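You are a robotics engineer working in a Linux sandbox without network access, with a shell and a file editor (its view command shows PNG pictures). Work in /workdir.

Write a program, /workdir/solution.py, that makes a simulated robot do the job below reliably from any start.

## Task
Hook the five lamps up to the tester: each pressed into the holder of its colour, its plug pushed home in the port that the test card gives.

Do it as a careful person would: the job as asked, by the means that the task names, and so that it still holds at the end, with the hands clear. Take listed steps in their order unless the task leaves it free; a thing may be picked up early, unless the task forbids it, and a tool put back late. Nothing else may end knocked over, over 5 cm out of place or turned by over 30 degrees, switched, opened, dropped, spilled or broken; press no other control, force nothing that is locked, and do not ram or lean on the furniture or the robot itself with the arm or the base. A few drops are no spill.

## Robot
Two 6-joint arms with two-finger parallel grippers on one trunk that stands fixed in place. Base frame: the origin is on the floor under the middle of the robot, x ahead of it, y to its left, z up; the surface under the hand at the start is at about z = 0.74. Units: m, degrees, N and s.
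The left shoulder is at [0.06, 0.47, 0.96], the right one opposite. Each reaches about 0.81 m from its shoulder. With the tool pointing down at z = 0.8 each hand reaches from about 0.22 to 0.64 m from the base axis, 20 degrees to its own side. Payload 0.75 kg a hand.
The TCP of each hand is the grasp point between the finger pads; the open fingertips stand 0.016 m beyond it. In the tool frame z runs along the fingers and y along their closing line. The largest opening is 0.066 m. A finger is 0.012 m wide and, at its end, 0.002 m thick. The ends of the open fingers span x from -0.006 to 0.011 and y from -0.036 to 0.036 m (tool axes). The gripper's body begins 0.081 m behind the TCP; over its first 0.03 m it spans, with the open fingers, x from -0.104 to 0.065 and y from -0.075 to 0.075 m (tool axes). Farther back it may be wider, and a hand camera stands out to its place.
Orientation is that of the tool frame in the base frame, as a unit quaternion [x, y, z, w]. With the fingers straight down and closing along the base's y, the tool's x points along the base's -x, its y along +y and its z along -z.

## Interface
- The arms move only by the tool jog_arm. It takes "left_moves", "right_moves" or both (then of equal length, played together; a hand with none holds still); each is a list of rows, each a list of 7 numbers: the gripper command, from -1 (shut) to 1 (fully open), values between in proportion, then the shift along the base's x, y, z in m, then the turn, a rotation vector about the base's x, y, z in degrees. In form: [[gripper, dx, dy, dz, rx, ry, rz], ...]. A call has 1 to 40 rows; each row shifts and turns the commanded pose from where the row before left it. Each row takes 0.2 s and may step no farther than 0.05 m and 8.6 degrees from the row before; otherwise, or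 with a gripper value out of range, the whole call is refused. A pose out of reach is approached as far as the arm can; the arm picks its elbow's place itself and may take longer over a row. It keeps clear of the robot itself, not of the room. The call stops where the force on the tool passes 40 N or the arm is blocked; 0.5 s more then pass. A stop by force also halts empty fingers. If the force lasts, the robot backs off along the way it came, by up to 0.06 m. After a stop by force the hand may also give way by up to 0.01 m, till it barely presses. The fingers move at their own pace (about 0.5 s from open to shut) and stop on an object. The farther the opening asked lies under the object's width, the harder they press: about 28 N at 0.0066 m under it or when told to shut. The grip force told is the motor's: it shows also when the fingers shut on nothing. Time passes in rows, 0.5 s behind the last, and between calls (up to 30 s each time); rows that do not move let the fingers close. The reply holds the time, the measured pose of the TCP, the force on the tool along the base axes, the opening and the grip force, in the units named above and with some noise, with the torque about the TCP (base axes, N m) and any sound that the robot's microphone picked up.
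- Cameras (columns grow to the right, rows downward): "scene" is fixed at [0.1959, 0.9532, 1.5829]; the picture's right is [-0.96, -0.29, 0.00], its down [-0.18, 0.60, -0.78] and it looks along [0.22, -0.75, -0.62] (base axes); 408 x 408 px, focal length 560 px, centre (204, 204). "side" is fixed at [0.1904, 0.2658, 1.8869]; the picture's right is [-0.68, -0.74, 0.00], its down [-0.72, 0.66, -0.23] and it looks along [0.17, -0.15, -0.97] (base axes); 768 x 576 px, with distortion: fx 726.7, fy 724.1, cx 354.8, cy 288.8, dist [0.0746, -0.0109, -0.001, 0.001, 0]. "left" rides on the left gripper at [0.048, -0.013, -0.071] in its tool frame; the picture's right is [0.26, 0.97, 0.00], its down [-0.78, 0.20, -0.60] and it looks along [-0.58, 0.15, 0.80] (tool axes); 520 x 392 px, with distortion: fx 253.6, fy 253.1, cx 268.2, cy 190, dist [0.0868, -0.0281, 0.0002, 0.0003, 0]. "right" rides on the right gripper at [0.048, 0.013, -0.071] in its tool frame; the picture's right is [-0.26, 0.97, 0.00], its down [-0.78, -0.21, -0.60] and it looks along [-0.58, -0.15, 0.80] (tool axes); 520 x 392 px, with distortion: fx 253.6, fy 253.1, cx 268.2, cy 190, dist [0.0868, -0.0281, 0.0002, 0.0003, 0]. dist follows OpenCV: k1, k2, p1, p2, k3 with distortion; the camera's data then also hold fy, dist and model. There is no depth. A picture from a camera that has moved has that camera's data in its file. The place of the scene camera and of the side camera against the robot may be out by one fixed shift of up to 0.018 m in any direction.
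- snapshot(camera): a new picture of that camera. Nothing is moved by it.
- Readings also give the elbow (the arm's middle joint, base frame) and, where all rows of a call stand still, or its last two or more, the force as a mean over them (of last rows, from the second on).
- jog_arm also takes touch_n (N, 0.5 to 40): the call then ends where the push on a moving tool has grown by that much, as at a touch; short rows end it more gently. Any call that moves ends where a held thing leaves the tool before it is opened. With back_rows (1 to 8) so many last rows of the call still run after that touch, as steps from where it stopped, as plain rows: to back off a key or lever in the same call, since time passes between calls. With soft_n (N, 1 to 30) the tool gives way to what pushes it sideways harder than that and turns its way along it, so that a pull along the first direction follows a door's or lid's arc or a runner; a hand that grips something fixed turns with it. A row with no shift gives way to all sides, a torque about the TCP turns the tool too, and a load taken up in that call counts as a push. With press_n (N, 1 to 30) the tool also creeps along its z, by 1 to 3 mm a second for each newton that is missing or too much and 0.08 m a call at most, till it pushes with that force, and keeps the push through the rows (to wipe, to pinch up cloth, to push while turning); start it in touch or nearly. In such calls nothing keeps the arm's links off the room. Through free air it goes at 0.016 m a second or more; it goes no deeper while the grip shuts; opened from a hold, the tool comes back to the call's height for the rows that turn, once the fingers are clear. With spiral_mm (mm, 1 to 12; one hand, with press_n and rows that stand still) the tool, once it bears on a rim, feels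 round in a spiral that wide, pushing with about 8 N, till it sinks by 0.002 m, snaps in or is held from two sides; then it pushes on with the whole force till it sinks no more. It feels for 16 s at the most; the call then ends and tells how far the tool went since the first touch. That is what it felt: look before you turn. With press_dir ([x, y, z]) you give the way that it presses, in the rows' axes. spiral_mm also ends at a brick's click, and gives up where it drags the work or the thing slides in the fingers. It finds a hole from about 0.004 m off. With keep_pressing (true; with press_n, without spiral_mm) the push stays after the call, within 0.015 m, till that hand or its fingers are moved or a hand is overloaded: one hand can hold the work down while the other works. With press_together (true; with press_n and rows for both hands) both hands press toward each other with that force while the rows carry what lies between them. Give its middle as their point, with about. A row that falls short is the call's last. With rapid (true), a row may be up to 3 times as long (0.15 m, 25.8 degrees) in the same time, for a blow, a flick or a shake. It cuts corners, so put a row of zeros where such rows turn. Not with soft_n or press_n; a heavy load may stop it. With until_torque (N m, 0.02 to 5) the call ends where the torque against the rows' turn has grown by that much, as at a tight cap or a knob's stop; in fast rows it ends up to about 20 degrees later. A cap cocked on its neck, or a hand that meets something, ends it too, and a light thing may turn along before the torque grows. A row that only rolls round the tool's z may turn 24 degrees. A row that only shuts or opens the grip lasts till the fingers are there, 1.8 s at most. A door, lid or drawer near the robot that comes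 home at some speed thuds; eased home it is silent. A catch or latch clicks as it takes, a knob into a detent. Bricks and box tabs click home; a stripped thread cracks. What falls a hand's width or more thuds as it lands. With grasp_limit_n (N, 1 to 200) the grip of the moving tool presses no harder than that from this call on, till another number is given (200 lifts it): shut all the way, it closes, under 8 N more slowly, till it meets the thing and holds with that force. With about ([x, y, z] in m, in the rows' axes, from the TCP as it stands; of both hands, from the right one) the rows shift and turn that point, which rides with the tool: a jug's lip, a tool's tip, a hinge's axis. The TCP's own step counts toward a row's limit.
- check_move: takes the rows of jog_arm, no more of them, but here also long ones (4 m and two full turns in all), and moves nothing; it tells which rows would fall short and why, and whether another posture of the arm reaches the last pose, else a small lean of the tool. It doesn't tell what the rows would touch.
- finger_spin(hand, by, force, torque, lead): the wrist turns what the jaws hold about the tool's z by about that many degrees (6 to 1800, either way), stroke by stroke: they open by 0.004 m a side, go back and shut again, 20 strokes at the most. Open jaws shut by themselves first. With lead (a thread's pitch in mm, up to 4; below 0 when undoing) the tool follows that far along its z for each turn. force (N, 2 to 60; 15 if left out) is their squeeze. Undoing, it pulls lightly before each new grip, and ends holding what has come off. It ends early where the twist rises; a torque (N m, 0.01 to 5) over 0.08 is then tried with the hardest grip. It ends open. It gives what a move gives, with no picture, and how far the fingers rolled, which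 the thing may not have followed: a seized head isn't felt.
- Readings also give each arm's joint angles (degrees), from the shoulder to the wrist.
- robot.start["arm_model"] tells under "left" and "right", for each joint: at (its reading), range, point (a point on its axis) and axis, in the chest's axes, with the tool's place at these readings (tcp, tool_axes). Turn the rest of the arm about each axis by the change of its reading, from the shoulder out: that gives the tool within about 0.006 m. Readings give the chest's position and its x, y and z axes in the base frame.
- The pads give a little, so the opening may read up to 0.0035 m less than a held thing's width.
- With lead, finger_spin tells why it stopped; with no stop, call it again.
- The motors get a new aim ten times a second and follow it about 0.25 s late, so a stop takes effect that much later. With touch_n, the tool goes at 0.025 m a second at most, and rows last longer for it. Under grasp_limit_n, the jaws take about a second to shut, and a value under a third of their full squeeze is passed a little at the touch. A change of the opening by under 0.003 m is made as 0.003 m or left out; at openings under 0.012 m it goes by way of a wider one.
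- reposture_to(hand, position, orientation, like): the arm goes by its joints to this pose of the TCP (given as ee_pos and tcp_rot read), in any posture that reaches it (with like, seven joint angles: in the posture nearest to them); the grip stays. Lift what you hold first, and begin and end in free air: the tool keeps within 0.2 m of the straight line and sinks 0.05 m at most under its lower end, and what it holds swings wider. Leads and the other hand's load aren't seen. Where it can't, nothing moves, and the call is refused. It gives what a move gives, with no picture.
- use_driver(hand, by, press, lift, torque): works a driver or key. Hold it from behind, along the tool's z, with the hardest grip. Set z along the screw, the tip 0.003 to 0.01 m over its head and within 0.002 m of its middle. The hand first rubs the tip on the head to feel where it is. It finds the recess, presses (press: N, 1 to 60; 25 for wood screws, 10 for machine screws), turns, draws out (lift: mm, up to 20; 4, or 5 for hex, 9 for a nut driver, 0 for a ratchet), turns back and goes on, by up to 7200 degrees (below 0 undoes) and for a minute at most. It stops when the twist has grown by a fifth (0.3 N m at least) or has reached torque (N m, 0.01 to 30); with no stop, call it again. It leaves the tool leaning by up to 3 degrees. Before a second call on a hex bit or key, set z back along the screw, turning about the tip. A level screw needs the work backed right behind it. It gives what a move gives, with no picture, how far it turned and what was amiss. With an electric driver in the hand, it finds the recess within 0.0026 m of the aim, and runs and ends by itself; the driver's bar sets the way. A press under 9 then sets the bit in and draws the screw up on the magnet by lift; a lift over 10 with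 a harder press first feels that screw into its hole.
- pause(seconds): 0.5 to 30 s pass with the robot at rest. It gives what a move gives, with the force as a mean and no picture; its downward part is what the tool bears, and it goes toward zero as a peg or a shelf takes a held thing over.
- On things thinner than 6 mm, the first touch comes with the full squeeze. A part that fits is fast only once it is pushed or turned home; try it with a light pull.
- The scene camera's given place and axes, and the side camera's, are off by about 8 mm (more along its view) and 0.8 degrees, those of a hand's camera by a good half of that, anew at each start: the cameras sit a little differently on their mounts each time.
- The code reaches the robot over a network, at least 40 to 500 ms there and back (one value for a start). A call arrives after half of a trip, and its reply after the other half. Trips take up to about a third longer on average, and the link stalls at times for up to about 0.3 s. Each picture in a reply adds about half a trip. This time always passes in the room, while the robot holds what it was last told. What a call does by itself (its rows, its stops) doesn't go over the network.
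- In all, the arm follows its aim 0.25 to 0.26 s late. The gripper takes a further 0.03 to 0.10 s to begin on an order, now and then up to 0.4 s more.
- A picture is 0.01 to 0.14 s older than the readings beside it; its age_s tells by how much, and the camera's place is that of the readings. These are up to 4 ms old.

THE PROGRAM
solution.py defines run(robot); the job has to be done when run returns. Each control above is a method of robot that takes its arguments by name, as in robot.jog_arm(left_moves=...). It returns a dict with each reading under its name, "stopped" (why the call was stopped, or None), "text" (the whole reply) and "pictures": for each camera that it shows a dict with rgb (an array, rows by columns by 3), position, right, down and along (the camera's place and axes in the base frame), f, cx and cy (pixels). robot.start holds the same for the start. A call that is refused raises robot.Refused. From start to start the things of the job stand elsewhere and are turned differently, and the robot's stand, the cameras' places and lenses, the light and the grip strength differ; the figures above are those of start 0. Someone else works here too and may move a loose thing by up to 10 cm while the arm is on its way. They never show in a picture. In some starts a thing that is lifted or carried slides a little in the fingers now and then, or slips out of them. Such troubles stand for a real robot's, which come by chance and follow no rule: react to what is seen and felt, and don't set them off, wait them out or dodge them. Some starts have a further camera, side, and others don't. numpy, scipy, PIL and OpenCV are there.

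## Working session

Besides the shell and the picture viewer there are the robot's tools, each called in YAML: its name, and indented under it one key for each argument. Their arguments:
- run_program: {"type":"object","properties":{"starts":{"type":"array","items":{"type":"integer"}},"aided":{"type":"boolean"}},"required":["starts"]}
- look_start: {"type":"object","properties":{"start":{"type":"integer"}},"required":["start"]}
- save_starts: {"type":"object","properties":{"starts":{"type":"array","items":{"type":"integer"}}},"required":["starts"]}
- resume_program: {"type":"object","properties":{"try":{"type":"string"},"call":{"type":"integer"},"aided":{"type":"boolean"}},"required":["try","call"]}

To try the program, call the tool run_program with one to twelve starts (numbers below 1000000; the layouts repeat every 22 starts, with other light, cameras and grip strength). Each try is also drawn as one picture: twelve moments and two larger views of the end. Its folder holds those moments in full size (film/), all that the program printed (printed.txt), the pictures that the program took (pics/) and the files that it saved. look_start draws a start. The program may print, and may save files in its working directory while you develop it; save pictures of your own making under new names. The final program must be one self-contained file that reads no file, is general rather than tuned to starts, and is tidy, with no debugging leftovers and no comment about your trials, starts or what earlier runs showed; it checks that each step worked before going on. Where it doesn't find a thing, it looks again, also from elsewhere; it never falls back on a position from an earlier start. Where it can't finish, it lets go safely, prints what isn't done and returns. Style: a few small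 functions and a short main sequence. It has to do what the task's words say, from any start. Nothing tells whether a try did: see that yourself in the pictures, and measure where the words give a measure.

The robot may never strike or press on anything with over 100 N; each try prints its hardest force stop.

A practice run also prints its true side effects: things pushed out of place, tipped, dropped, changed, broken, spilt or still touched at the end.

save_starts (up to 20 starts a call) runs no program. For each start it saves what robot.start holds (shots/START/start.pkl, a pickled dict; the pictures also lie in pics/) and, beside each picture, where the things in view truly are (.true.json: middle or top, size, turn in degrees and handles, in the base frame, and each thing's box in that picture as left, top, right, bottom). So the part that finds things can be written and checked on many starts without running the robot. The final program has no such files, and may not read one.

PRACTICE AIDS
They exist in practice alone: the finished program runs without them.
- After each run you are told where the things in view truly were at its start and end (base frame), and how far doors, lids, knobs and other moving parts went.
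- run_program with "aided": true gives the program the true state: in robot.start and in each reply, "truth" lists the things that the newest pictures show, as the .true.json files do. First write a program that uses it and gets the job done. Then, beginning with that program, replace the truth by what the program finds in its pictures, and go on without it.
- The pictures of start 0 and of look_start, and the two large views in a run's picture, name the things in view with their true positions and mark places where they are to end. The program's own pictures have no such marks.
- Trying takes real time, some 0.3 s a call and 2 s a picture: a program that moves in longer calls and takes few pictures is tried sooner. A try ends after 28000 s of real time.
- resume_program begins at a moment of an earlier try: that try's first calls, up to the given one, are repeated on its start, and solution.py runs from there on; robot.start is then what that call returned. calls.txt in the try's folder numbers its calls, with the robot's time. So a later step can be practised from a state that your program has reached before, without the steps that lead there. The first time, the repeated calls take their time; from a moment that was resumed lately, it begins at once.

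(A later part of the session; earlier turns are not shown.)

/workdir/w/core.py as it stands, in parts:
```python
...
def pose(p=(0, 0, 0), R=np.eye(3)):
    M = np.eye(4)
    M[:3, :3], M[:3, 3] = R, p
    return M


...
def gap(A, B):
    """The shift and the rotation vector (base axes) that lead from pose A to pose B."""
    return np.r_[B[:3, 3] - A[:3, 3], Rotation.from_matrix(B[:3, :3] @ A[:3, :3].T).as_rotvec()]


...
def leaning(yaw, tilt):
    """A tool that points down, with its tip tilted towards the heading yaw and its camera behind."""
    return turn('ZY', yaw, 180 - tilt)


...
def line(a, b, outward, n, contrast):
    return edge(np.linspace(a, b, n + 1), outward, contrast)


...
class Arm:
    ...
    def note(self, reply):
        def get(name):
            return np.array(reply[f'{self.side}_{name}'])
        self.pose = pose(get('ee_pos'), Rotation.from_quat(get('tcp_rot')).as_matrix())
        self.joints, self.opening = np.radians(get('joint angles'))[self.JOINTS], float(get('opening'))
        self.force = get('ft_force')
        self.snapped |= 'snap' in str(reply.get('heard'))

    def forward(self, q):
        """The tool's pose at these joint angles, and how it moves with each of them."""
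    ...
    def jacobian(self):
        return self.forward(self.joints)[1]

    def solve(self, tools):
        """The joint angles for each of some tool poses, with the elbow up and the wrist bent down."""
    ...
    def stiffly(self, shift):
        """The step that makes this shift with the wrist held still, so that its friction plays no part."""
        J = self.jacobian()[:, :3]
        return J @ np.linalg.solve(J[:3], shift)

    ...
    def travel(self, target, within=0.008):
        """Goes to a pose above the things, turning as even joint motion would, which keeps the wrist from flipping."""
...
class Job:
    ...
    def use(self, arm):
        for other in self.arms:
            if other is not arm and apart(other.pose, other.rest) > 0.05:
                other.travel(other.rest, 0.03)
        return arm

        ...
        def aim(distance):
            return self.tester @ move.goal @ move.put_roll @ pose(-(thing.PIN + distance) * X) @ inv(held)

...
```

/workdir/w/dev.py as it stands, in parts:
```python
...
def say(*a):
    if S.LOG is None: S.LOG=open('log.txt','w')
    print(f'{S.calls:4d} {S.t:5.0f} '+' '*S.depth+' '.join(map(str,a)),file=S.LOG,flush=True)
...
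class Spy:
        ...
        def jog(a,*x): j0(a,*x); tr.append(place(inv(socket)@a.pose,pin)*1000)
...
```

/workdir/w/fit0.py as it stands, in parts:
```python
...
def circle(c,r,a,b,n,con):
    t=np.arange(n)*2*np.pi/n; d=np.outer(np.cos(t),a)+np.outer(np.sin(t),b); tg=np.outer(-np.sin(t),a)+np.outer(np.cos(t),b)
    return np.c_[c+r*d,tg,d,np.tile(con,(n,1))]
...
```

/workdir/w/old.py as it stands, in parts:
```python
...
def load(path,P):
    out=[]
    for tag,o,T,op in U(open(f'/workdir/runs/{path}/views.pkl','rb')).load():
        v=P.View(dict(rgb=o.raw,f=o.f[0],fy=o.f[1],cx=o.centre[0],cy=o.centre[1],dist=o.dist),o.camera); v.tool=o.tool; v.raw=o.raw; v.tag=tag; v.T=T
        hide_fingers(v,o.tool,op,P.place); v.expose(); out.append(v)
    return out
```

```bash
cd /workdir
cat > solution.py <<'E'
import sys; sys.path.insert(0,'/workdir/w')
import dev,pickle
from dev import *
def run(robot):
    job=Job(robot); rng=np.random.default_rng(1); D=[]
    for a in job.arms: a.robot=Spy(robot)
    a=job.use(job.arms[0])
    for name,M in (('lamp',pose([0.53,0.06,0.86])@leaning(-15,30)),('plug',pose([0.42,0.0,0.83])@leaning(-10,30))):
        a.travel(M); q0=a.solve(a.pose[None])[0]; aim=np.zeros(6); P=a.forward(q0)[0]
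        for mode in (1,6):
          for i in range(50):
            new=aim.copy()
            new[:3]=np.clip(aim[:3]+np.radians([0.35,0.9,0.7])*rng.choice([-1.6,-1,-.3,0,.3,1,1.6],3)*rng.uniform(.6,1.2,3),-np.radians([1,2,1.5]),np.radians([1,2,1.5]))
            Q=a.forward(q0+new)[0]; g=gap(P,Q); w=np.array([1.] if mode==1 else [.3,.25,.2,.13,.08,.04])
            a.jog([g*k for k in w]); P,aim=Q,new
            D.append((name,mode,aim,a.solve(a.pose[None])[0]-q0,a.pose,a.force,a.joints))
    pickle.dump(D,open('D.pkl','wb'))
E
```

```text
(no output)
```

run_program:
  starts: [3]
  aided: true

```text
start 3: the program ran to its end; ended at 272 s after 205 calls; force stops 0; side effects: none; picture: runs/022_start3/film.png
truly, at the start (base frame, m): orange lamp lead middle [0.401, 0.196, 0.747]; orange plate lamp middle [0.527, 0.258, 0.774], turned -85.0 degrees; orange lamp plug middle [0.374, 0.044, 0.746], turned -87.0 degrees; red lamp lead middle [0.394, -0.197, 0.747]; red plate lamp middle [0.542, -0.242, 0.774], turned -98.0 degrees; red lamp plug middle [0.339, -0.068, 0.746], turned -105.0 degrees; white lamp lead middle [0.353, 0.346, 0.747]; white plate lamp middle [0.518, 0.367, 0.774], turned -85.0 degrees; white lamp plug middle [0.246, 0.254, 0.746], turned 67.0 degrees; blue lamp lead middle [0.371, -0.267, 0.747]; blue plate lamp middle [0.535, -0.297, 0.774], turned -98.0 degrees; blue lamp plug middle [0.27, -0.169, 0.746], turned 115.0 degrees; green lamp lead middle [0.372, 0.275, 0.747]; green plate lamp middle [0.522, 0.313, 0.774], turned -85.0 degrees; green lamp plug middle [0.31, 0.149, 0.746], turned -78.0 degrees; lamp tester middle [0.521, -0.002, 0.768], turned -107.0 degrees
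truly, at the end (base frame, m): orange lamp lead middle [0.401, 0.196, 0.747]; orange plate lamp middle [0.527, 0.258, 0.774], turned -85.0 degrees; orange lamp plug middle [0.374, 0.044, 0.746], turned -87.0 degrees; red lamp lead middle [0.394, -0.197, 0.747]; red plate lamp middle [0.542, -0.242, 0.774], turned -98.0 degrees; red lamp plug middle [0.339, -0.068, 0.746], turned -105.0 degrees; white lamp lead middle [0.353, 0.346, 0.747]; white plate lamp middle [0.518, 0.367, 0.774], turned -85.0 degrees; white lamp plug middle [0.246, 0.254, 0.746], turned 67.0 degrees; blue lamp lead middle [0.371, -0.267, 0.747]; blue plate lamp middle [0.535, -0.297, 0.774], turned -98.0 degrees; blue lamp plug middle [0.27, -0.169, 0.746], turned 115.0 degrees; green lamp lead middle [0.372, 0.275, 0.747]; green plate lamp middle [0.522, 0.313, 0.774], turned -85.0 degrees; green lamp plug middle [0.31, 0.149, 0.746], turned -78.0 degrees; lamp tester middle [0.521, -0.002, 0.768], turned -107.0 degrees
```

```bash
cd /workdir; cat > w/t32.py <<'E'
import sys,pickle,glob; sys.path.insert(0,'/workdir/w')
from core import *
D=pickle.load(open(glob.glob('runs/022*/D.pkl')[0],'rb'))
W=np.full((4*230,1500,3),255,np.uint8)
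for r,(name,mode) in enumerate(itertools.product(('lamp','plug'),(1,6))):
    d=[x for x in D if x[0]==name and x[1]==mode]; A=np.degrees([x[2] for x in d]); Q=np.degrees([x[3] for x in d]); L=A-Q; dQ=np.diff(Q,axis=0); L=L[1:]
    print(name,mode,'wrist std',Q[:,3:].std(0).round(2))
    for j in range(3):
        p,m=dQ[:,j]>0.12,dQ[:,j]<-0.12
        print('  j',j,'lag+ %.2f±%.2f lag- %.2f±%.2f'%(L[p,j].mean(),L[p,j].std(),L[m,j].mean(),L[m,j].std()))
        c=(L[p,j].mean()+L[m,j].mean())/2
        cv2.line(W,(j*500,r*230+115),(j*500+490,r*230+115),(200,200,200)); cv2.line(W,(j*500+250,r*230),(j*500+250,r*230+220),(200,200,200))
        for x,y in zip(dQ[:,j],L[:,j]-c): cv2.circle(W,(int(j*500+250+x*150),int(r*230+115-y*100)),3,(200,0,0),-1)
cv2.imwrite('w/m2.png',W)
E
python3 w/t32.py
```

```text
lamp 1 wrist std [0.2  0.24 0.15]
  j 0 lag+ -0.03±0.06 lag- -0.56±0.05
  j 1 lag+ 0.01±0.17 lag- -1.71±0.16
  j 2 lag+ -0.40±0.29 lag- -0.69±0.24
lamp 6 wrist std [0.2  0.28 0.17]
  j 0 lag+ -0.02±0.00 lag- -0.56±0.00
  j 1 lag+ -0.05±0.29 lag- -1.70±0.18
  j 2 lag+ -0.80±0.31 lag- -0.91±0.31
plug 1 wrist std [0.19 0.21 0.17]
  j 0 lag+ 0.64±0.07 lag- 0.08±0.00
  j 1 lag+ 1.61±0.14 lag- -0.24±0.09
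  j 2 lag+ 0.58±0.37 lag- 0.22±0.28
plug 6 wrist std [0.15 0.23 0.14]
  j 0 lag+ 0.66±0.05 lag- 0.06±0.06
  j 1 lag+ 1.54±0.40 lag- -0.06±0.09
  j 2 lag+ 0.32±0.27 lag- 0.10±0.17
```

View /workdir/w/m2.png

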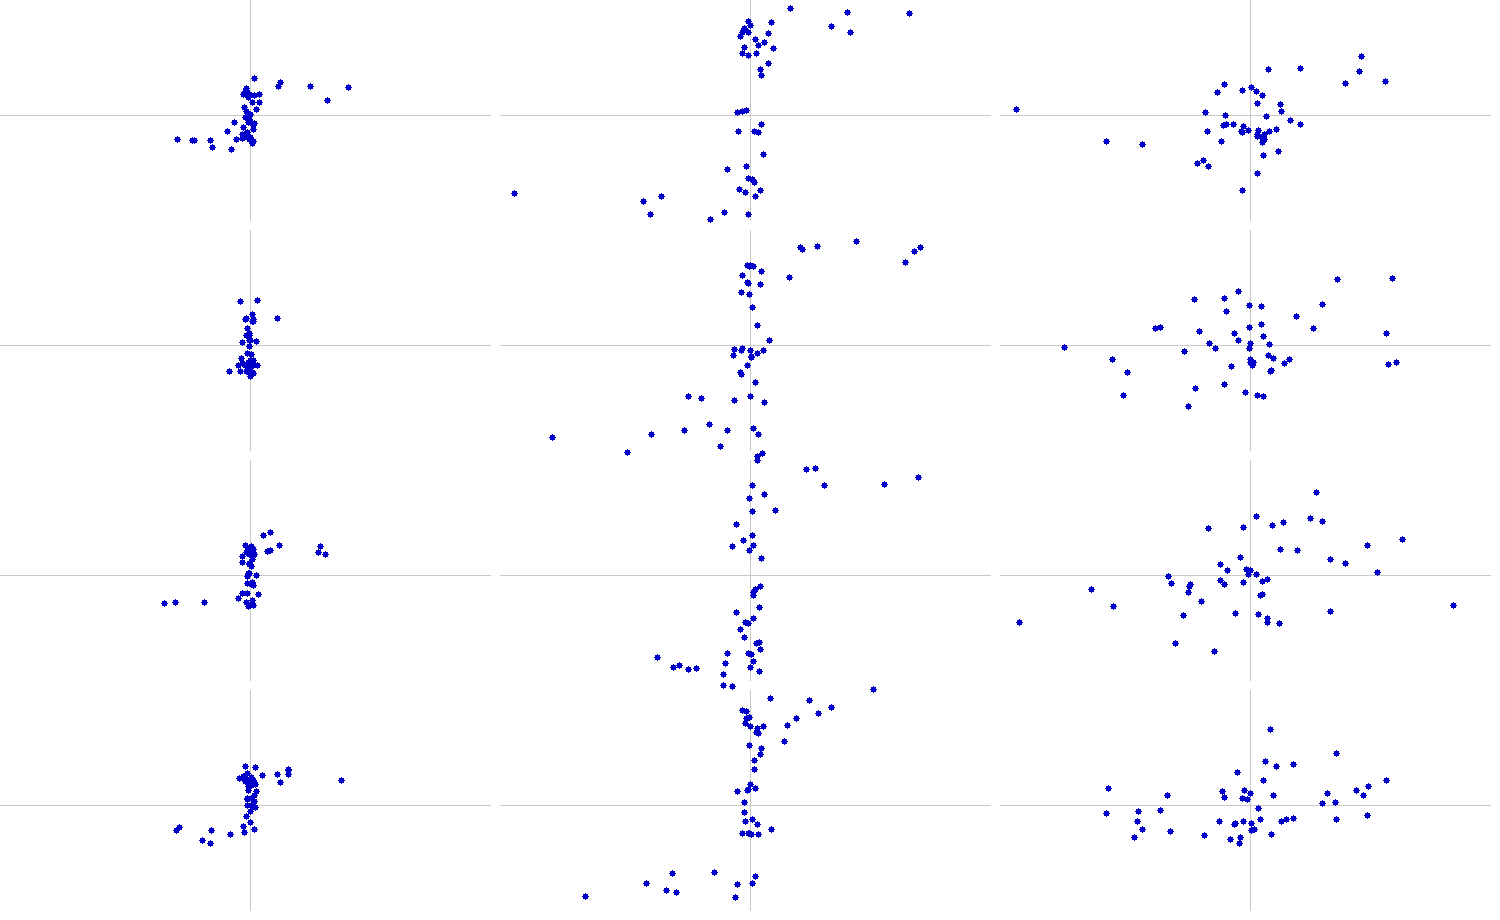

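```bash
cd /workdir; cat > w/t33.py <<'E'
import sys,pickle,glob; sys.path.insert(0,'/workdir/w')
from core import *
np.set_printoptions(precision=2,suppress=True,linewidth=200)
class R: start=pickle.load(open('shots/3/start.pkl','rb'))
a=Arm(R,'left')
D=pickle.load(open(glob.glob('runs/022*/D.pkl')[0],'rb'))
for name in ('lamp','plug'):
  d=[x for x in D if x[0]==name]; A=np.degrees([x[2] for x in d]); Q=np.degrees([x[6] for x in d]); Qs=np.degrees([x[3] for x in d])
  T=np.array([ (a.forward(x[6])[1].T@np.r_[x[5],np.cross(-0.2*x[4][:3,2],x[5])])[:3] for x in d])
  print(name,'joint reading - solve std',(Q-Qs).std(0), 'wrist readings std',Q[:,3:].std(0))
  L=A-(Q-Q[0])
  for j in range(3):
    c=np.linalg.lstsq(np.c_[L[:,:3],np.ones(len(L))],T[:,j],rcond=None)[0]; print('  tau',j,'on lags',c,'res',(T[:,j]-np.c_[L[:,:3],np.ones(len(L))]@c).std().round(2))
  if name=='lamp':
    for i in range(1,34): print(np.diff(A[i-1:i+1,:3],axis=0)[0],'moved',(Q[i]-Q[i-1]).round(1),'lag',L[i,:3],'tau',T[i])
E
python3 w/t33.py
```

```text
lamp joint reading - solve std [0.03 0.05 0.09 0.08 0.1  0.1 ] wrist readings std [0.19 0.25 0.13]
  tau 0 on lags [-1.05 -0.08 -0.07 -0.2 ] res 0.29
  tau 1 on lags [-0.24 -2.6  -0.32 -1.32] res 0.44
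  tau 2 on lags [ 0.52 -0.29 -1.72  0.55] res 0.72
[ 0.61  1.22 -0.2 ] moved [0.6 1.  0.1 0.  0.  0.1] lag [0.01 0.22 0.26] tau [ 0.15 -1.3  -0.23]
[-0.52 -1.15  1.14] moved [ 0.   0.   0.6  0.4  0.  -0.2] lag [-0.5  -0.93  0.8 ] tau [ 0.76  2.04 -0.37]
[ 0.31 -0.98 -0.18] moved [ 0.  -0.2  0.1  0.1  0.5  0. ] lag [-0.2  -1.71  0.52] tau [0.11 2.92 0.44]
[ 0.59 -0.69  0.  ] moved [ 0.5 -0.5 -0.1 -0.5  0.   0.3] lag [-0.11 -1.9   0.62] tau [-0.74  2.77  0.81]
[-0.41 -0.4   0.18] moved [ 0.  -0.7  0.2  0.1 -0.6  0. ] lag [-0.52 -1.6   0.6 ] tau [ 0.44  2.64 -0.52]
[0.42 0.   0.  ] moved [ 0.   0.   0.  -0.1  0.1  0. ] lag [-0.1 -1.6  0.6] tau [-0.34  2.49 -0.52]
[-0.37  0.    0.  ] moved [ 0.   0.   0.   0.  -0.1  0. ] lag [-0.47 -1.6   0.6 ] tau [-0.2   2.74 -0.79]
[-0.09  0.    0.  ] moved [-0.1 -0.1  0.2  0.1 -0.2  0. ] lag [-0.47 -1.5   0.4 ] tau [ 0.98  2.98 -0.73]
[0.   0.68 0.  ] moved [ 0.   0.   0.1  0.   0.3 -0.2] lag [-0.47 -0.82  0.3 ] tau [0.5  0.8  0.53]
[0.11 0.   0.  ] moved [0.  0.  0.  0.  0.1 0. ] lag [-0.35 -0.82  0.3 ] tau [-0.26  1.26 -0.12]
[ 0.   -0.68  0.  ] moved [0.  0.  0.  0.1 0.1 0. ] lag [-0.35 -1.5   0.3 ] tau [ 0.17  2.3  -0.1 ]
[-0.12  0.    0.  ] moved [ 0.   0.   0.   0.  -0.2  0. ] lag [-0.47 -1.5   0.3 ] tau [0.32 2.62 0.05]
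[-0.43  0.    0.  ] moved [-0.4  0.   0.   0.1  0.1  0. ] lag [-0.5 -1.5  0.3] tau [0.42 3.14 0.68]
[-0.27  0.66 -0.21] moved [-0.3  0.   0.   0.  -0.2  0. ] lag [-0.47 -0.84  0.09] tau [0.29 0.73 0.3 ]
[0.41 0.62 0.21] moved [ 0.   0.   0.  -0.2  0.1  0.1] lag [-0.06 -0.22  0.3 ] tau [-0.18 -1.16 -0.5 ]
[-0.1   0.89  0.  ] moved [ 0.   0.6  0.   0.1 -0.1  0. ] lag [-0.16  0.06  0.3 ] tau [ 0.36 -1.15  0.48]
[-0.12  0.    0.  ] moved [0.  0.1 0.  0.1 0.  0. ] lag [-0.27 -0.04  0.3 ] tau [ 0.19 -2.01 -0.29]
[-0.25 -0.99  0.  ] moved [ 0.  -0.1  0.   0.1  0.1 -0.1] lag [-0.53 -0.93  0.3 ] tau [0.59 1.24 0.47]
[0.24 0.74 0.  ] moved [ 0.   0.   0.  -0.1  0.  -0.1] lag [-0.28 -0.18  0.3 ] tau [ 0.02 -0.94 -0.02]
[-0.47  0.16  0.  ] moved [-0.2  0.   0.  -0.3 -0.2  0.2] lag [-0.55 -0.02  0.3 ] tau [ 0.44 -1.55 -0.15]
[-0.23  0.   -0.17] moved [-0.2  0.1  0.   0.3  0.5 -0.1] lag [-0.58 -0.12  0.13] tau [ 0.5  -1.75  1.13]
[-0.32  1.01  0.  ] moved [-0.4  0.7  0.  -0.1 -0.5  0.1] lag [-0.5   0.19  0.13] tau [ 0.15 -1.68 -0.08]
[ 0.08 -1.33  0.17] moved [-0.1  0.1  0.   0.4  0.5 -0.2] lag [-0.32 -1.25  0.3 ] tau [0.86 2.26 1.08]
[ 0.26  0.93 -0.85] moved [ 0.   0.  -0.6  0.   0.   0. ] lag [-0.05 -0.32  0.05] tau [-0.05 -0.65  1.31]
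[-0.35  0.98  0.58] moved [ 0.   0.5  0.  -0.4 -0.3  0. ] lag [-0.4   0.16  0.63] tau [ 0.26 -1.79 -1.14]
[ 0.   -0.26  0.  ] moved [ 0.   0.   0.3 -0.1  0.   0. ] lag [-0.4  -0.1   0.33] tau [-0.   -1.12  0.21]
[0.09 0.23 0.27] moved [0.  0.  0.  0.  0.  0.1] lag [-0.31  0.13  0.6 ] tau [-0.15 -1.74 -1.25]
[-0.09 -1.14 -0.88] moved [ 0.   0.  -0.4  0.   0.3  0.2] lag [-0.4  -1.    0.12] tau [0.15 1.32 1.01]
[0.   1.5  0.23] moved [ 0.   0.3  0.   0.  -0.2  0. ] lag [-0.4   0.2   0.34] tau [-0.42 -1.15 -0.02]
[0.12 0.   0.19] moved [ 0.   0.   0.  -0.1  0.1  0. ] lag [-0.28  0.2   0.53] tau [ 0.23 -1.52 -0.87]
[ 0.09  0.   -0.76] moved [ 0.   0.1 -0.1  0.1  0.1  0. ] lag [-0.19  0.1  -0.13] tau [-0.24 -1.59  1.19]
[ 0.44  0.   -0.64] moved [ 0.2  0.1 -0.9  0.   0.3  0. ] lag [0.05 0.   0.13] tau [-0.37 -0.96  1.53]
[ 0.41  0.   -0.54] moved [ 0.4  0.  -0.2 -0.1 -0.6  0. ] lag [ 0.06  0.   -0.21] tau [-0.27 -1.32  0.41]
plug joint reading - solve std [0.03 0.04 0.07 0.07 0.09 0.08] wrist readings std [0.16 0.21 0.14]
  tau 0 on lags [-0.74 -0.04  0.09  0.09] res 0.3
  tau 1 on lags [ 0.25 -2.34 -0.21  0.64] res 0.5
  tau 2 on lags [-0.26 -0.78 -2.11 -1.15] res 0.66
```

```bash
cd /workdir; cat runs/017_start*/solution.py | head -40; ls runs/017*; head -c 1500 runs/017_start19/calls.txt
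```

```text
import sys; sys.path.insert(0,'/workdir/w')
import dev,pickle
from dev import *
def run(robot):
    job=Job(robot); D=[]
    for a in job.arms:
        s=np.sign(a.shoulder[1]); job.use(a) if False else None
        if s>0:
            o=job.arms[1]; 
        aim=a.pose.copy()
    aims={a.side:a.pose.copy() for a in job.arms}
    def to(a,M,tag,still=0):
        A=aims[a.side]; g=gap(A,M); a.jog(a.split(g)+[np.zeros(6)]*still); aims[a.side]=M
        r=S.last; D.append((a.side,tag,a.solve(M[None])[0],a.solve(a.pose[None])[0],np.array(r[a.side+'_ft_force']),np.array(r[a.side+'_torque']),a.forward(a.solve(a.pose[None])[0])[1],a.joints,r['text'] if 'reach' in r['text'] else ''))
    def sweep(a,M):
        q0,q1=a.solve(np.array([aims[a.side],M])); p0=aims[a.side][:3,3]; path=[aims[a.side]]+[pose(p0+t*(M[:3,3]-p0),a.forward(q0+t*(q1-q0))[0][:3,:3]) for t in np.linspace(0,1,20)[1:]]
        a.jog([r for g in map(gap,path,path[1:]) for r in a.split(g)]); aims[a.side]=path[-1]
    for a in job.arms: a.robot=Spy(robot)
    for a in job.arms: sweep(a,a.rest)
    for a in job.arms:
        s=np.sign(a.shoulder[1])
        for k,M in enumerate((pose([0.42,s*0.03,0.92])@leaning(-s*10,30),pose([0.5,s*0.25,0.92])@leaning(0,25),pose([0.28,s*0.2,0.9])@leaning(-s*90,25))):
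            sweep(a,M); q=a.solve(M[None])[0]; sg=np.array([1,1,-1,1,-1,1])
            for i,d in enumerate([2,.1,.1,.03,.03]+[-.3]*7+[-.05,-.05,0,3,-3]):
                q=q+np.radians(d)*sg; to(a,a.forward(q)[0],(k,i,d),15 if d==0 else 0)
        sweep(a,a.rest)
    pickle.dump(D,open('D.pkl','wb'))
import sys; sys.path.insert(0,'/workdir/w')
import dev,pickle
from dev import *
def run(robot):
    job=Job(robot); D=[]
    for a in job.arms:
        s=np.sign(a.shoulder[1]); job.use(a) if False else None
        if s>0:
            o=job.arms[1]; 
        aim=a.pose.copy()
    aims={a.side:a.pose.copy() for a in job.arms}
    def to(a,M,tag,still=0):
        A=aims[a.side]; g=gap(A,M); a.jog(a.split(g)+[np.zeros(6)]*still); aims[a.side]=M
runs/017_start10:
D.pkl
calls.txt
film
film.png
pics
printed.txt
solution.py

runs/017_start19:
D.pkl
calls.txt
film
film.png
pics
printed.txt
solution.py

runs/017_start4:
D.pkl
calls.txt
film
film.png
pics
printed.txt
solution.py
1 4.4 s jog_arm
2 8.8 s jog_arm
3 13.2 s jog_arm
4 14.2 s jog_arm
5 15.0 s jog_arm
6 15.9 s jog_arm
7 16.7 s jog_arm
8 17.5 s jog_arm
9 18.3 s jog_arm
10 19.1 s jog_arm
11 19.9 s jog_arm
12 20.7 s jog_arm
13 21.5 s jog_arm
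14 22.3 s jog_arm
15 23.1 s jog_arm
16 23.8 s jog_arm
17 24.6 s jog_arm
18 28.4 s jog_arm
19 29.4 s jog_arm
20 30.4 s jog_arm
21 34.8 s jog_arm
22 35.6 s jog_arm
23 36.4 s jog_arm
24 37.3 s jog_arm
25 38.1 s jog_arm
26 38.9 s jog_arm
27 39.9 s jog_arm
28 40.6 s jog_arm
29 41.4 s jog_arm
30 42.2 s jog_arm
31 43.0 s jog_arm
32 43.8 s jog_arm
33 44.6 s jog_arm
34 45.4 s jog_arm
35 46.2 s jog_arm
36 50.0 s jog_arm
37 51.0 s jog_arm
38 52.1 s jog_arm
39 56.5 s jog_arm
40 57.3 s jog_arm
41 58.1 s jog_arm
42 58.9 s jog_arm
43 59.7 s jog_arm
44 60.5 s jog_arm
45 61.3 s jog_arm
46 62.1 s jog_arm
47 62.9 s jog_arm
48 63.7 s jog_arm
49 64.5 s jog_arm
50 65.3 s jog_arm
51 66.1 s jog_arm
52 66.8 s jog_arm
53 67.7 s jog_arm
54 71.5 s jog_arm
55 72.5 s jog_arm
56 73.5 s jog_arm
57 77.9 s jog_arm
58 82.5 s jog_arm
59 83.5 s jog_arm
60 84.3 s jog_arm
61 85.1 s jog_arm
62 85.9 s jog_arm
63 86.7 s jog_arm
64 87.5 s jog_arm
65 88.3 s jog_arm
66 89.1 s jog_arm
67 89.9 s jog_arm
68 90.7 s jog_arm
69 91.6 s jog_arm
70 92.4 s jog_arm
71 93.2 s jog_arm
72 93.9 s jog_arm
73 97.8 s jog_arm
74 98.8 s jog_arm
75 99.7 s jog_arm
76 104.1 s jog_arm
77 104.9 s jog_arm
78 105.7 s jog_arm
79 106.5 s jog_arm
80 107.3 s jog_arm
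81 108.1 s jog_arm
82 108.9 s jog_arm
83 109.7 s jog_arm
84 110.5 
```

```bash
cd /workdir; cat > solution.py <<'E'
import sys; sys.path.insert(0,'/workdir/w')
import dev,pickle
from dev import *
def run(robot):
    job=Job(robot); rng=np.random.default_rng(1); D=[]
    for a in job.arms: a.robot=Spy(robot)
    a=job.use(job.arms[0]); a.travel(pose([0.53,0.06,0.86])@leaning(-15,30)); O=np.zeros(6)
    J=a.jacobian(); dn=a.stiffly(-0.001*Z); 
    def test(name,fn,n=12):
        P=[];Q=[];F=[]
        for i in range(n): fn(i); P.append(a.pose[:3,3]*1000); Q.append(np.degrees(a.joints)); F.append(a.force)
        P,Q,F=map(np.array,(P,Q,F)); say(name,'dP mean',np.diff(P,axis=0).mean(0).round(2),'std',np.diff(P,axis=0).std(0).round(2),'dQ std',np.diff(Q,axis=0).std(0).round(2),'F std',F.std(0).round(1))
    a.jog([dn*20])
    test('zero',lambda i:a.jog([O]),8)
    test('tiny',lambda i:a.jog([dn*0.01]))
    test('0.3mm',lambda i:a.jog([dn*0.3]))
    test('1mm',lambda i:a.jog([dn]))
    a.jog([-dn*45]); a.jog([dn*20])
    test('1mm+3zero',lambda i:a.jog([dn,O,O,O]))
    test('1mm in 5',lambda i:a.jog([dn/5]*5))
    a.jog([-dn*45]); a.jog([dn*20])
    test('1mm plain',lambda i:a.jog([np.r_[0,0,-.001,0,0,0]]))
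    test('1mm touch',lambda i:a.note(a.robot.jog_arm(left_moves=[[1,0,0,-.001,0,0,0]],touch_n=30)))
    a.jog([-dn*45]); a.jog([dn*20])
    test('there and back',lambda i:a.jog([-dn*4,dn*4]))
    test('1mm rapid',lambda i:a.note(a.robot.jog_arm(left_moves=[[1,0,0,-.001,0,0,0]],rapid=True)))
E
```

```text
(no output)
```

run_program:
  starts: [3]
  aided: true

```text
start 3: the program ran to its end; ended at 125 s after 125 calls; force stops 0; side effects: none; picture: runs/023_start3/film.png
truly, at the start (base frame, m): orange lamp lead middle [0.401, 0.196, 0.747]; orange plate lamp middle [0.527, 0.258, 0.774], turned -85.0 degrees; orange lamp plug middle [0.374, 0.044, 0.746], turned -87.0 degrees; red lamp lead middle [0.394, -0.197, 0.747]; red plate lamp middle [0.542, -0.242, 0.774], turned -98.0 degrees; red lamp plug middle [0.339, -0.068, 0.746], turned -105.0 degrees; white lamp lead middle [0.353, 0.346, 0.747]; white plate lamp middle [0.518, 0.367, 0.774], turned -85.0 degrees; white lamp plug middle [0.246, 0.254, 0.746], turned 67.0 degrees; blue lamp lead middle [0.371, -0.267, 0.747]; blue plate lamp middle [0.535, -0.297, 0.774], turned -98.0 degrees; blue lamp plug middle [0.27, -0.169, 0.746], turned 115.0 degrees; green lamp lead middle [0.372, 0.275, 0.747]; green plate lamp middle [0.522, 0.313, 0.774], turned -85.0 degrees; green lamp plug middle [0.31, 0.149, 0.746], turned -78.0 degrees; lamp tester middle [0.521, -0.002, 0.768], turned -107.0 degrees
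truly, at the end (base frame, m): orange lamp lead middle [0.401, 0.196, 0.747]; orange plate lamp middle [0.527, 0.258, 0.774], turned -85.0 degrees; orange lamp plug middle [0.374, 0.044, 0.746], turned -87.0 degrees; red lamp lead middle [0.394, -0.197, 0.747]; red plate lamp middle [0.542, -0.242, 0.774], turned -98.0 degrees; red lamp plug middle [0.339, -0.068, 0.746], turned -105.0 degrees; white lamp lead middle [0.353, 0.346, 0.747]; white plate lamp middle [0.518, 0.367, 0.774], turned -85.0 degrees; white lamp plug middle [0.246, 0.254, 0.746], turned 67.0 degrees; blue lamp lead middle [0.371, -0.267, 0.747]; blue plate lamp middle [0.535, -0.297, 0.774], turned -98.0 degrees; blue lamp plug middle [0.27, -0.169, 0.746], turned 115.0 degrees; green lamp lead middle [0.372, 0.275, 0.747]; green plate lamp middle [0.522, 0.313, 0.774], turned -85.0 degrees; green lamp plug middle [0.31, 0.149, 0.746], turned -78.0 degrees; lamp tester middle [0.521, -0.002, 0.768], turned -107.0 degrees
```

```bash
cd /workdir; cut -c12- runs/023_start3/log.txt | sed 's/  */ /g; s/\[ /[/g'
```

```text
zero dP mean [0. 0. 0.] std [0. 0. 0.] dQ std [0. 0. 0. 0. 0. 0.] F std [0.5 0.6 0.3]
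tiny dP mean [0. 0. 0.] std [0. 0. 0.] dQ std [0. 0. 0. 0. 0. 0.] F std [0.4 0.5 0.5]
0.3mm dP mean [-0.01 -0.04 -0.25] std [0.14 0.06 0.37] dQ std [0. 0.04 0.03 0. 0.04 0. ] F std [0.6 0.8 0.4]
1mm dP mean [0. 0. -1.02] std [0.41 0.46 0.63] dQ std [0. 0.16 0.25 0.16 0.37 0.06] F std [1.7 1.4 0.5]
1mm+3zero dP mean [-0.01 0.1 -1.12] std [0.51 0.5 1.32] dQ std [0. 0.14 0.11 0.12 0.2 0.03] F std [2.2 2.4 0.7]
1mm in 5 dP mean [-0.12 -0.05 -1. ] std [0.43 0.64 1.17] dQ std [0. 0.12 0.06 0.2 0.15 0.12] F std [1.8 2.1 0.7]
1mm plain dP mean [0.13 -0.12 -0.81] std [0.3 0.28 0.86] dQ std [0. 0.08 0. 0.05 0.1 0.06] F std [2.1 2.2 0.6]
1mm touch dP mean [0.08 -0.07 -0.8 ] std [0.2 0.27 0.54] dQ std [0. 0.04 0.04 0.05 0.09 0.06] F std [1.4 1.6 0.4]
there and back dP mean [-0.03 0.05 -0.03] std [0.12 0.26 0.12] dQ std [0. 0. 0. 0. 0.11 0.03] F std [1.4 1.6 0.4]
1mm rapid dP mean [0.05 -0.07 -0.81] std [0.28 0.32 0.56] dQ std [0. 0.06 0.06 0.05 0.1 0.05] F std [1.4 1.4 0.6]
```

```bash
cd /workdir; cat > solution.py <<'E'
import sys; sys.path.insert(0,'/workdir/w')
import dev,pickle
from dev import *
def run(robot):
    job=Job(robot); rng=np.random.default_rng(1); D=[]
    for a in job.arms: a.robot=Spy(robot)
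    a=job.use(job.arms[0]); a.travel(pose([0.53,0.06,0.86])@leaning(-15,30)); O=np.zeros(6)
    J=a.jacobian()
    def test(name,step,n=24):
        a.jog([-step*20]); a.jog([step*25]); Q=[];P=[]
        for i in range(n): a.jog([step]); Q.append(np.degrees(a.joints)); P.append(a.pose[:3,3]*1e3-(i+1)*step[:3]*1e3)
        Q=np.array(Q); Q-=Q[0]; P=np.array(P); P-=P.mean(0); say(name,np.degrees(step[3:]))
        for j in range(6): say('  q',j,' '.join(f'{v*10:3.0f}' for v in Q[:,j]))
        for j in range(3): say('  e',j,' '.join(f'{v*10:3.0f}' for v in P[:,j]))
    test('j2',J[:,1]*np.radians(0.1)); test('j5',J[:,4]*np.radians(0.1)); test('plain z',np.r_[0,0,-.001,0,0,0]); test('rot y',np.r_[0,0,0,0,np.radians(.1),0])
E
```

```text
(no output)
```

run_program:
  starts: [3]
  aided: true

```text
start 3: the program ran to its end; ended at 91 s after 106 calls; force stops 0; side effects: tester is still touched; picture: runs/024_start3/film.png
truly, at the start (base frame, m): orange lamp lead middle [0.401, 0.196, 0.747]; orange plate lamp middle [0.527, 0.258, 0.774], turned -85.0 degrees; orange lamp plug middle [0.374, 0.044, 0.746], turned -87.0 degrees; red lamp lead middle [0.394, -0.197, 0.747]; red plate lamp middle [0.542, -0.242, 0.774], turned -98.0 degrees; red lamp plug middle [0.339, -0.068, 0.746], turned -105.0 degrees; white lamp lead middle [0.353, 0.346, 0.747]; white plate lamp middle [0.518, 0.367, 0.774], turned -85.0 degrees; white lamp plug middle [0.246, 0.254, 0.746], turned 67.0 degrees; blue lamp lead middle [0.371, -0.267, 0.747]; blue plate lamp middle [0.535, -0.297, 0.774], turned -98.0 degrees; blue lamp plug middle [0.27, -0.169, 0.746], turned 115.0 degrees; green lamp lead middle [0.372, 0.275, 0.747]; green plate lamp middle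 [0.522, 0.313, 0.774], turned -85.0 degrees; green lamp plug middle [0.31, 0.149, 0.746], turned -78.0 degrees; lamp tester middle [0.521, -0.002, 0.768], turned -107.0 degrees
truly, at the end (base frame, m): orange lamp lead middle [0.401, 0.196, 0.747]; orange plate lamp middle [0.527, 0.258, 0.774], turned -85.0 degrees; orange lamp plug middle [0.374, 0.044, 0.746], turned -87.0 degrees; red lamp lead middle [0.394, -0.197, 0.747]; red plate lamp middle [0.542, -0.242, 0.774], turned -98.0 degrees; red lamp plug middle [0.339, -0.068, 0.746], turned -105.0 degrees; white lamp lead middle [0.353, 0.346, 0.747]; white plate lamp middle [0.518, 0.367, 0.774], turned -85.0 degrees; white lamp plug middle [0.246, 0.254, 0.746], turned 67.0 degrees; blue lamp lead middle [0.371, -0.267, 0.747]; blue plate lamp middle [0.535, -0.297, 0.774], turned -98.0 degrees; blue lamp plug middle [0.27, -0.169, 0.746], turned 115.0 degrees; green lamp lead middle [0.372, 0.275, 0.747]; green plate lamp middle [0.522, 0.313, 0.774], turned -85.0 degrees; green lamp plug middle [0.31, 0.149, 0.746], turned -78.0 degrees; lamp tester middle [0.521, -0.002, 0.768], turned -107.0 degrees
```

```bash
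cd /workdir; cut -c12- runs/024_start3/log.txt
```

```text
j2 [0.071 0.07  0.   ]
  q 0   0   0   0   0   0   0   0   0   0   0   0   0   0   0   0   0   0   0   0   0   0   0   0   0
  q 1   0   2   2   3   5   7   7   7   8  12  12  13  13  14  16  18  19  19  19  23  23  24  25  27
  q 2   0   0   0   0   0   0   0   0   0   0   0   0   0   0   0  -3  -4  -4  -4  -3  -3  -3  -3  -4
  q 3   0   0  -1  -1   3   3   3   3   2   0  -1  -2  -2  -1  -1   3   2   1   0   6   6   6   4   3
  q 4   0   2   1   0  -1  -1  -1  -3  -5   2   2   1   0  -2  -2   4   0  -3  -3   0   0   0   2   3
  q 5   0   0   1   1  -1  -1  -1  -1  -1  -1  -1   0   0   0   0   0   0   0   1  -4  -4  -4  -4  -4
  e 0   6  -2   4   5  -3  -6  -3   1   6  -8  -5   1   2   3   0  -3   7  13  15  -8  -7  -5  -7  -7
  e 1   5   8   4   3  -1  -1  -2  -9 -14  12  12  13   9   2   6   7  -5 -13 -15  -8  -9  -9   0   5
  e 2   8  -4   8  16  -4 -11  -4   7  19 -20  -8  -8  -3   4  -8 -10   6  20  29 -10  -1  -0  -7 -19
j5 [0.075 0.057 0.033]
  q 0   0   0   0   0   0   0   0   0   0   0   0   0   0   0   0   0   0   0   0   0   0   1   1   1
  q 1   0   0   0   0   0   0   0   0   0   0  -1   0   0   0   0   0   0   0   0   0   0   0   0   0
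  q 2   0   0   0   0   0   0   0   0   0   0   0   0   0   0   0   0   0   0   0   0   0   0   0   0
  q 3   0   3   3   3   3   3   1   1   1   1   5   5   5   5   5   5   4   4   3   3   2   0   0   1
  q 4   0   4   4   7   7   7  12  12  12  12  18  18  18  16  18  18  23  23  23  23  22  25  25  26
  q 5   0   0   0  -2  -2  -2  -2  -2  -2  -2  -2  -2  -2  -2  -3  -3  -3  -3  -3  -3  -3  -1  -1  -2
  e 0  13   1   2  -1   1   3  -0   1   4   6  -9  -8  -7  -3  -4  -2  -8  -6  -2   0   4   4   6   4
  e 1  -6  -5  -7   1  -2  -6   6   3   0  -2   8   6   2  -5  -2  -4   9   6   4   1  -3   1  -1  -4
  e 2   5  -2  -1  -3  -2   1  -2  -1   1   2  -7  -6  -4   1  -2  -0  -3  -2   1   2   4   5   6   7
plain z [0. 0. 0.]
  q 0   0   0   0   0   0   0   0   1   1   1   1   1   1   1   1   1   1   1   2   2   2   2   2   2
  q 1   0   0   0   0   0   0   0   0   0   0   0   0   0   0   0  -1  -1  -1  -1  -1   0   0   0   0
  q 2   0   0   1   1   1   1   1   2   2   2   2   2   2   2   2   4   4   4   4   4   4   4   4   5
  q 3   0   0  -1  -1  -2  -3  -3  -4  -4  -4  -5  -5  -6  -6  -7  -8  -8  -8  -9  -9  -9 -10 -10 -11
  q 4   0   0   0  -1  -2  -2  -3  -3  -3  -4  -4  -4  -4  -5  -5  -8  -8  -9  -9  -9 -10 -10 -11 -12
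  q 5   0   0   0   0   1   1   2   2   2   2   2   3   3   3   3   4   5   5   5   5   6   6   6   7
  e 0  -5  -5  -5  -4  -1  -1  -1  -1  -1  -1  -1  -1  -1  -1  -1   1   1   1   1   4   4   5   5   5
  e 1  11  10   9   8   5   4   4   3   3   2   2   1  -0  -0  -1  -3  -3  -4  -4  -6  -6  -7  -7  -9
  e 2 -113 -103 -93 -83 -74 -65 -55 -45 -35 -25 -16  -6   4  14  26  34  44  54  64  74  83  94 104 113
rot y [0.  0.1 0. ]
  q 0   0   0   0   0   0  -1  -1  -1  -1  -3  -3  -3  -3  -4  -5  -5  -5  -5  -5  -5  -7  -7  -7  -7
  q 1   0   0   0   0   0   0   2   2   2   4   4   4   4   4   4   4   6   6   6   6   7   8   8   8
  q 2   0   0   0   0   0   0  -5  -5  -5 -10 -10 -10 -10 -10 -10 -10 -15 -15 -15 -15 -19 -20 -20 -20
  q 3   0   0   0   0   0   4   6   6   6  14  14  14  14  19  20  20  21  21  21  21  31  31  31  31
  q 4   0   0   0   0   0   1   6   6   6  11  11  11  11  11  11  11  16  16  16  16  19  20  20  20
  q 5   0   0   0   0   0   0  -2  -2  -2  -9  -9  -9  -9 -12 -12 -12 -13 -13 -13 -13 -25 -25 -25 -25
  e 0  -3  -3  -3  -3  -3  -4  -3  -3  -3   1   1   1   1   1   1   1   1   1   1   1   7   7   7   7
  e 1  -4  -4  -4  -4  -4  -2  -2  -2  -2  -1  -1  -1  -1   2   2   2   2   2   2   2   3   3   3   3
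  e 2   4   4   4   4   4   2   2   2   2   1   1   1   1  -2  -2  -2  -2  -2  -2  -2  -3  -3  -3  -3
```

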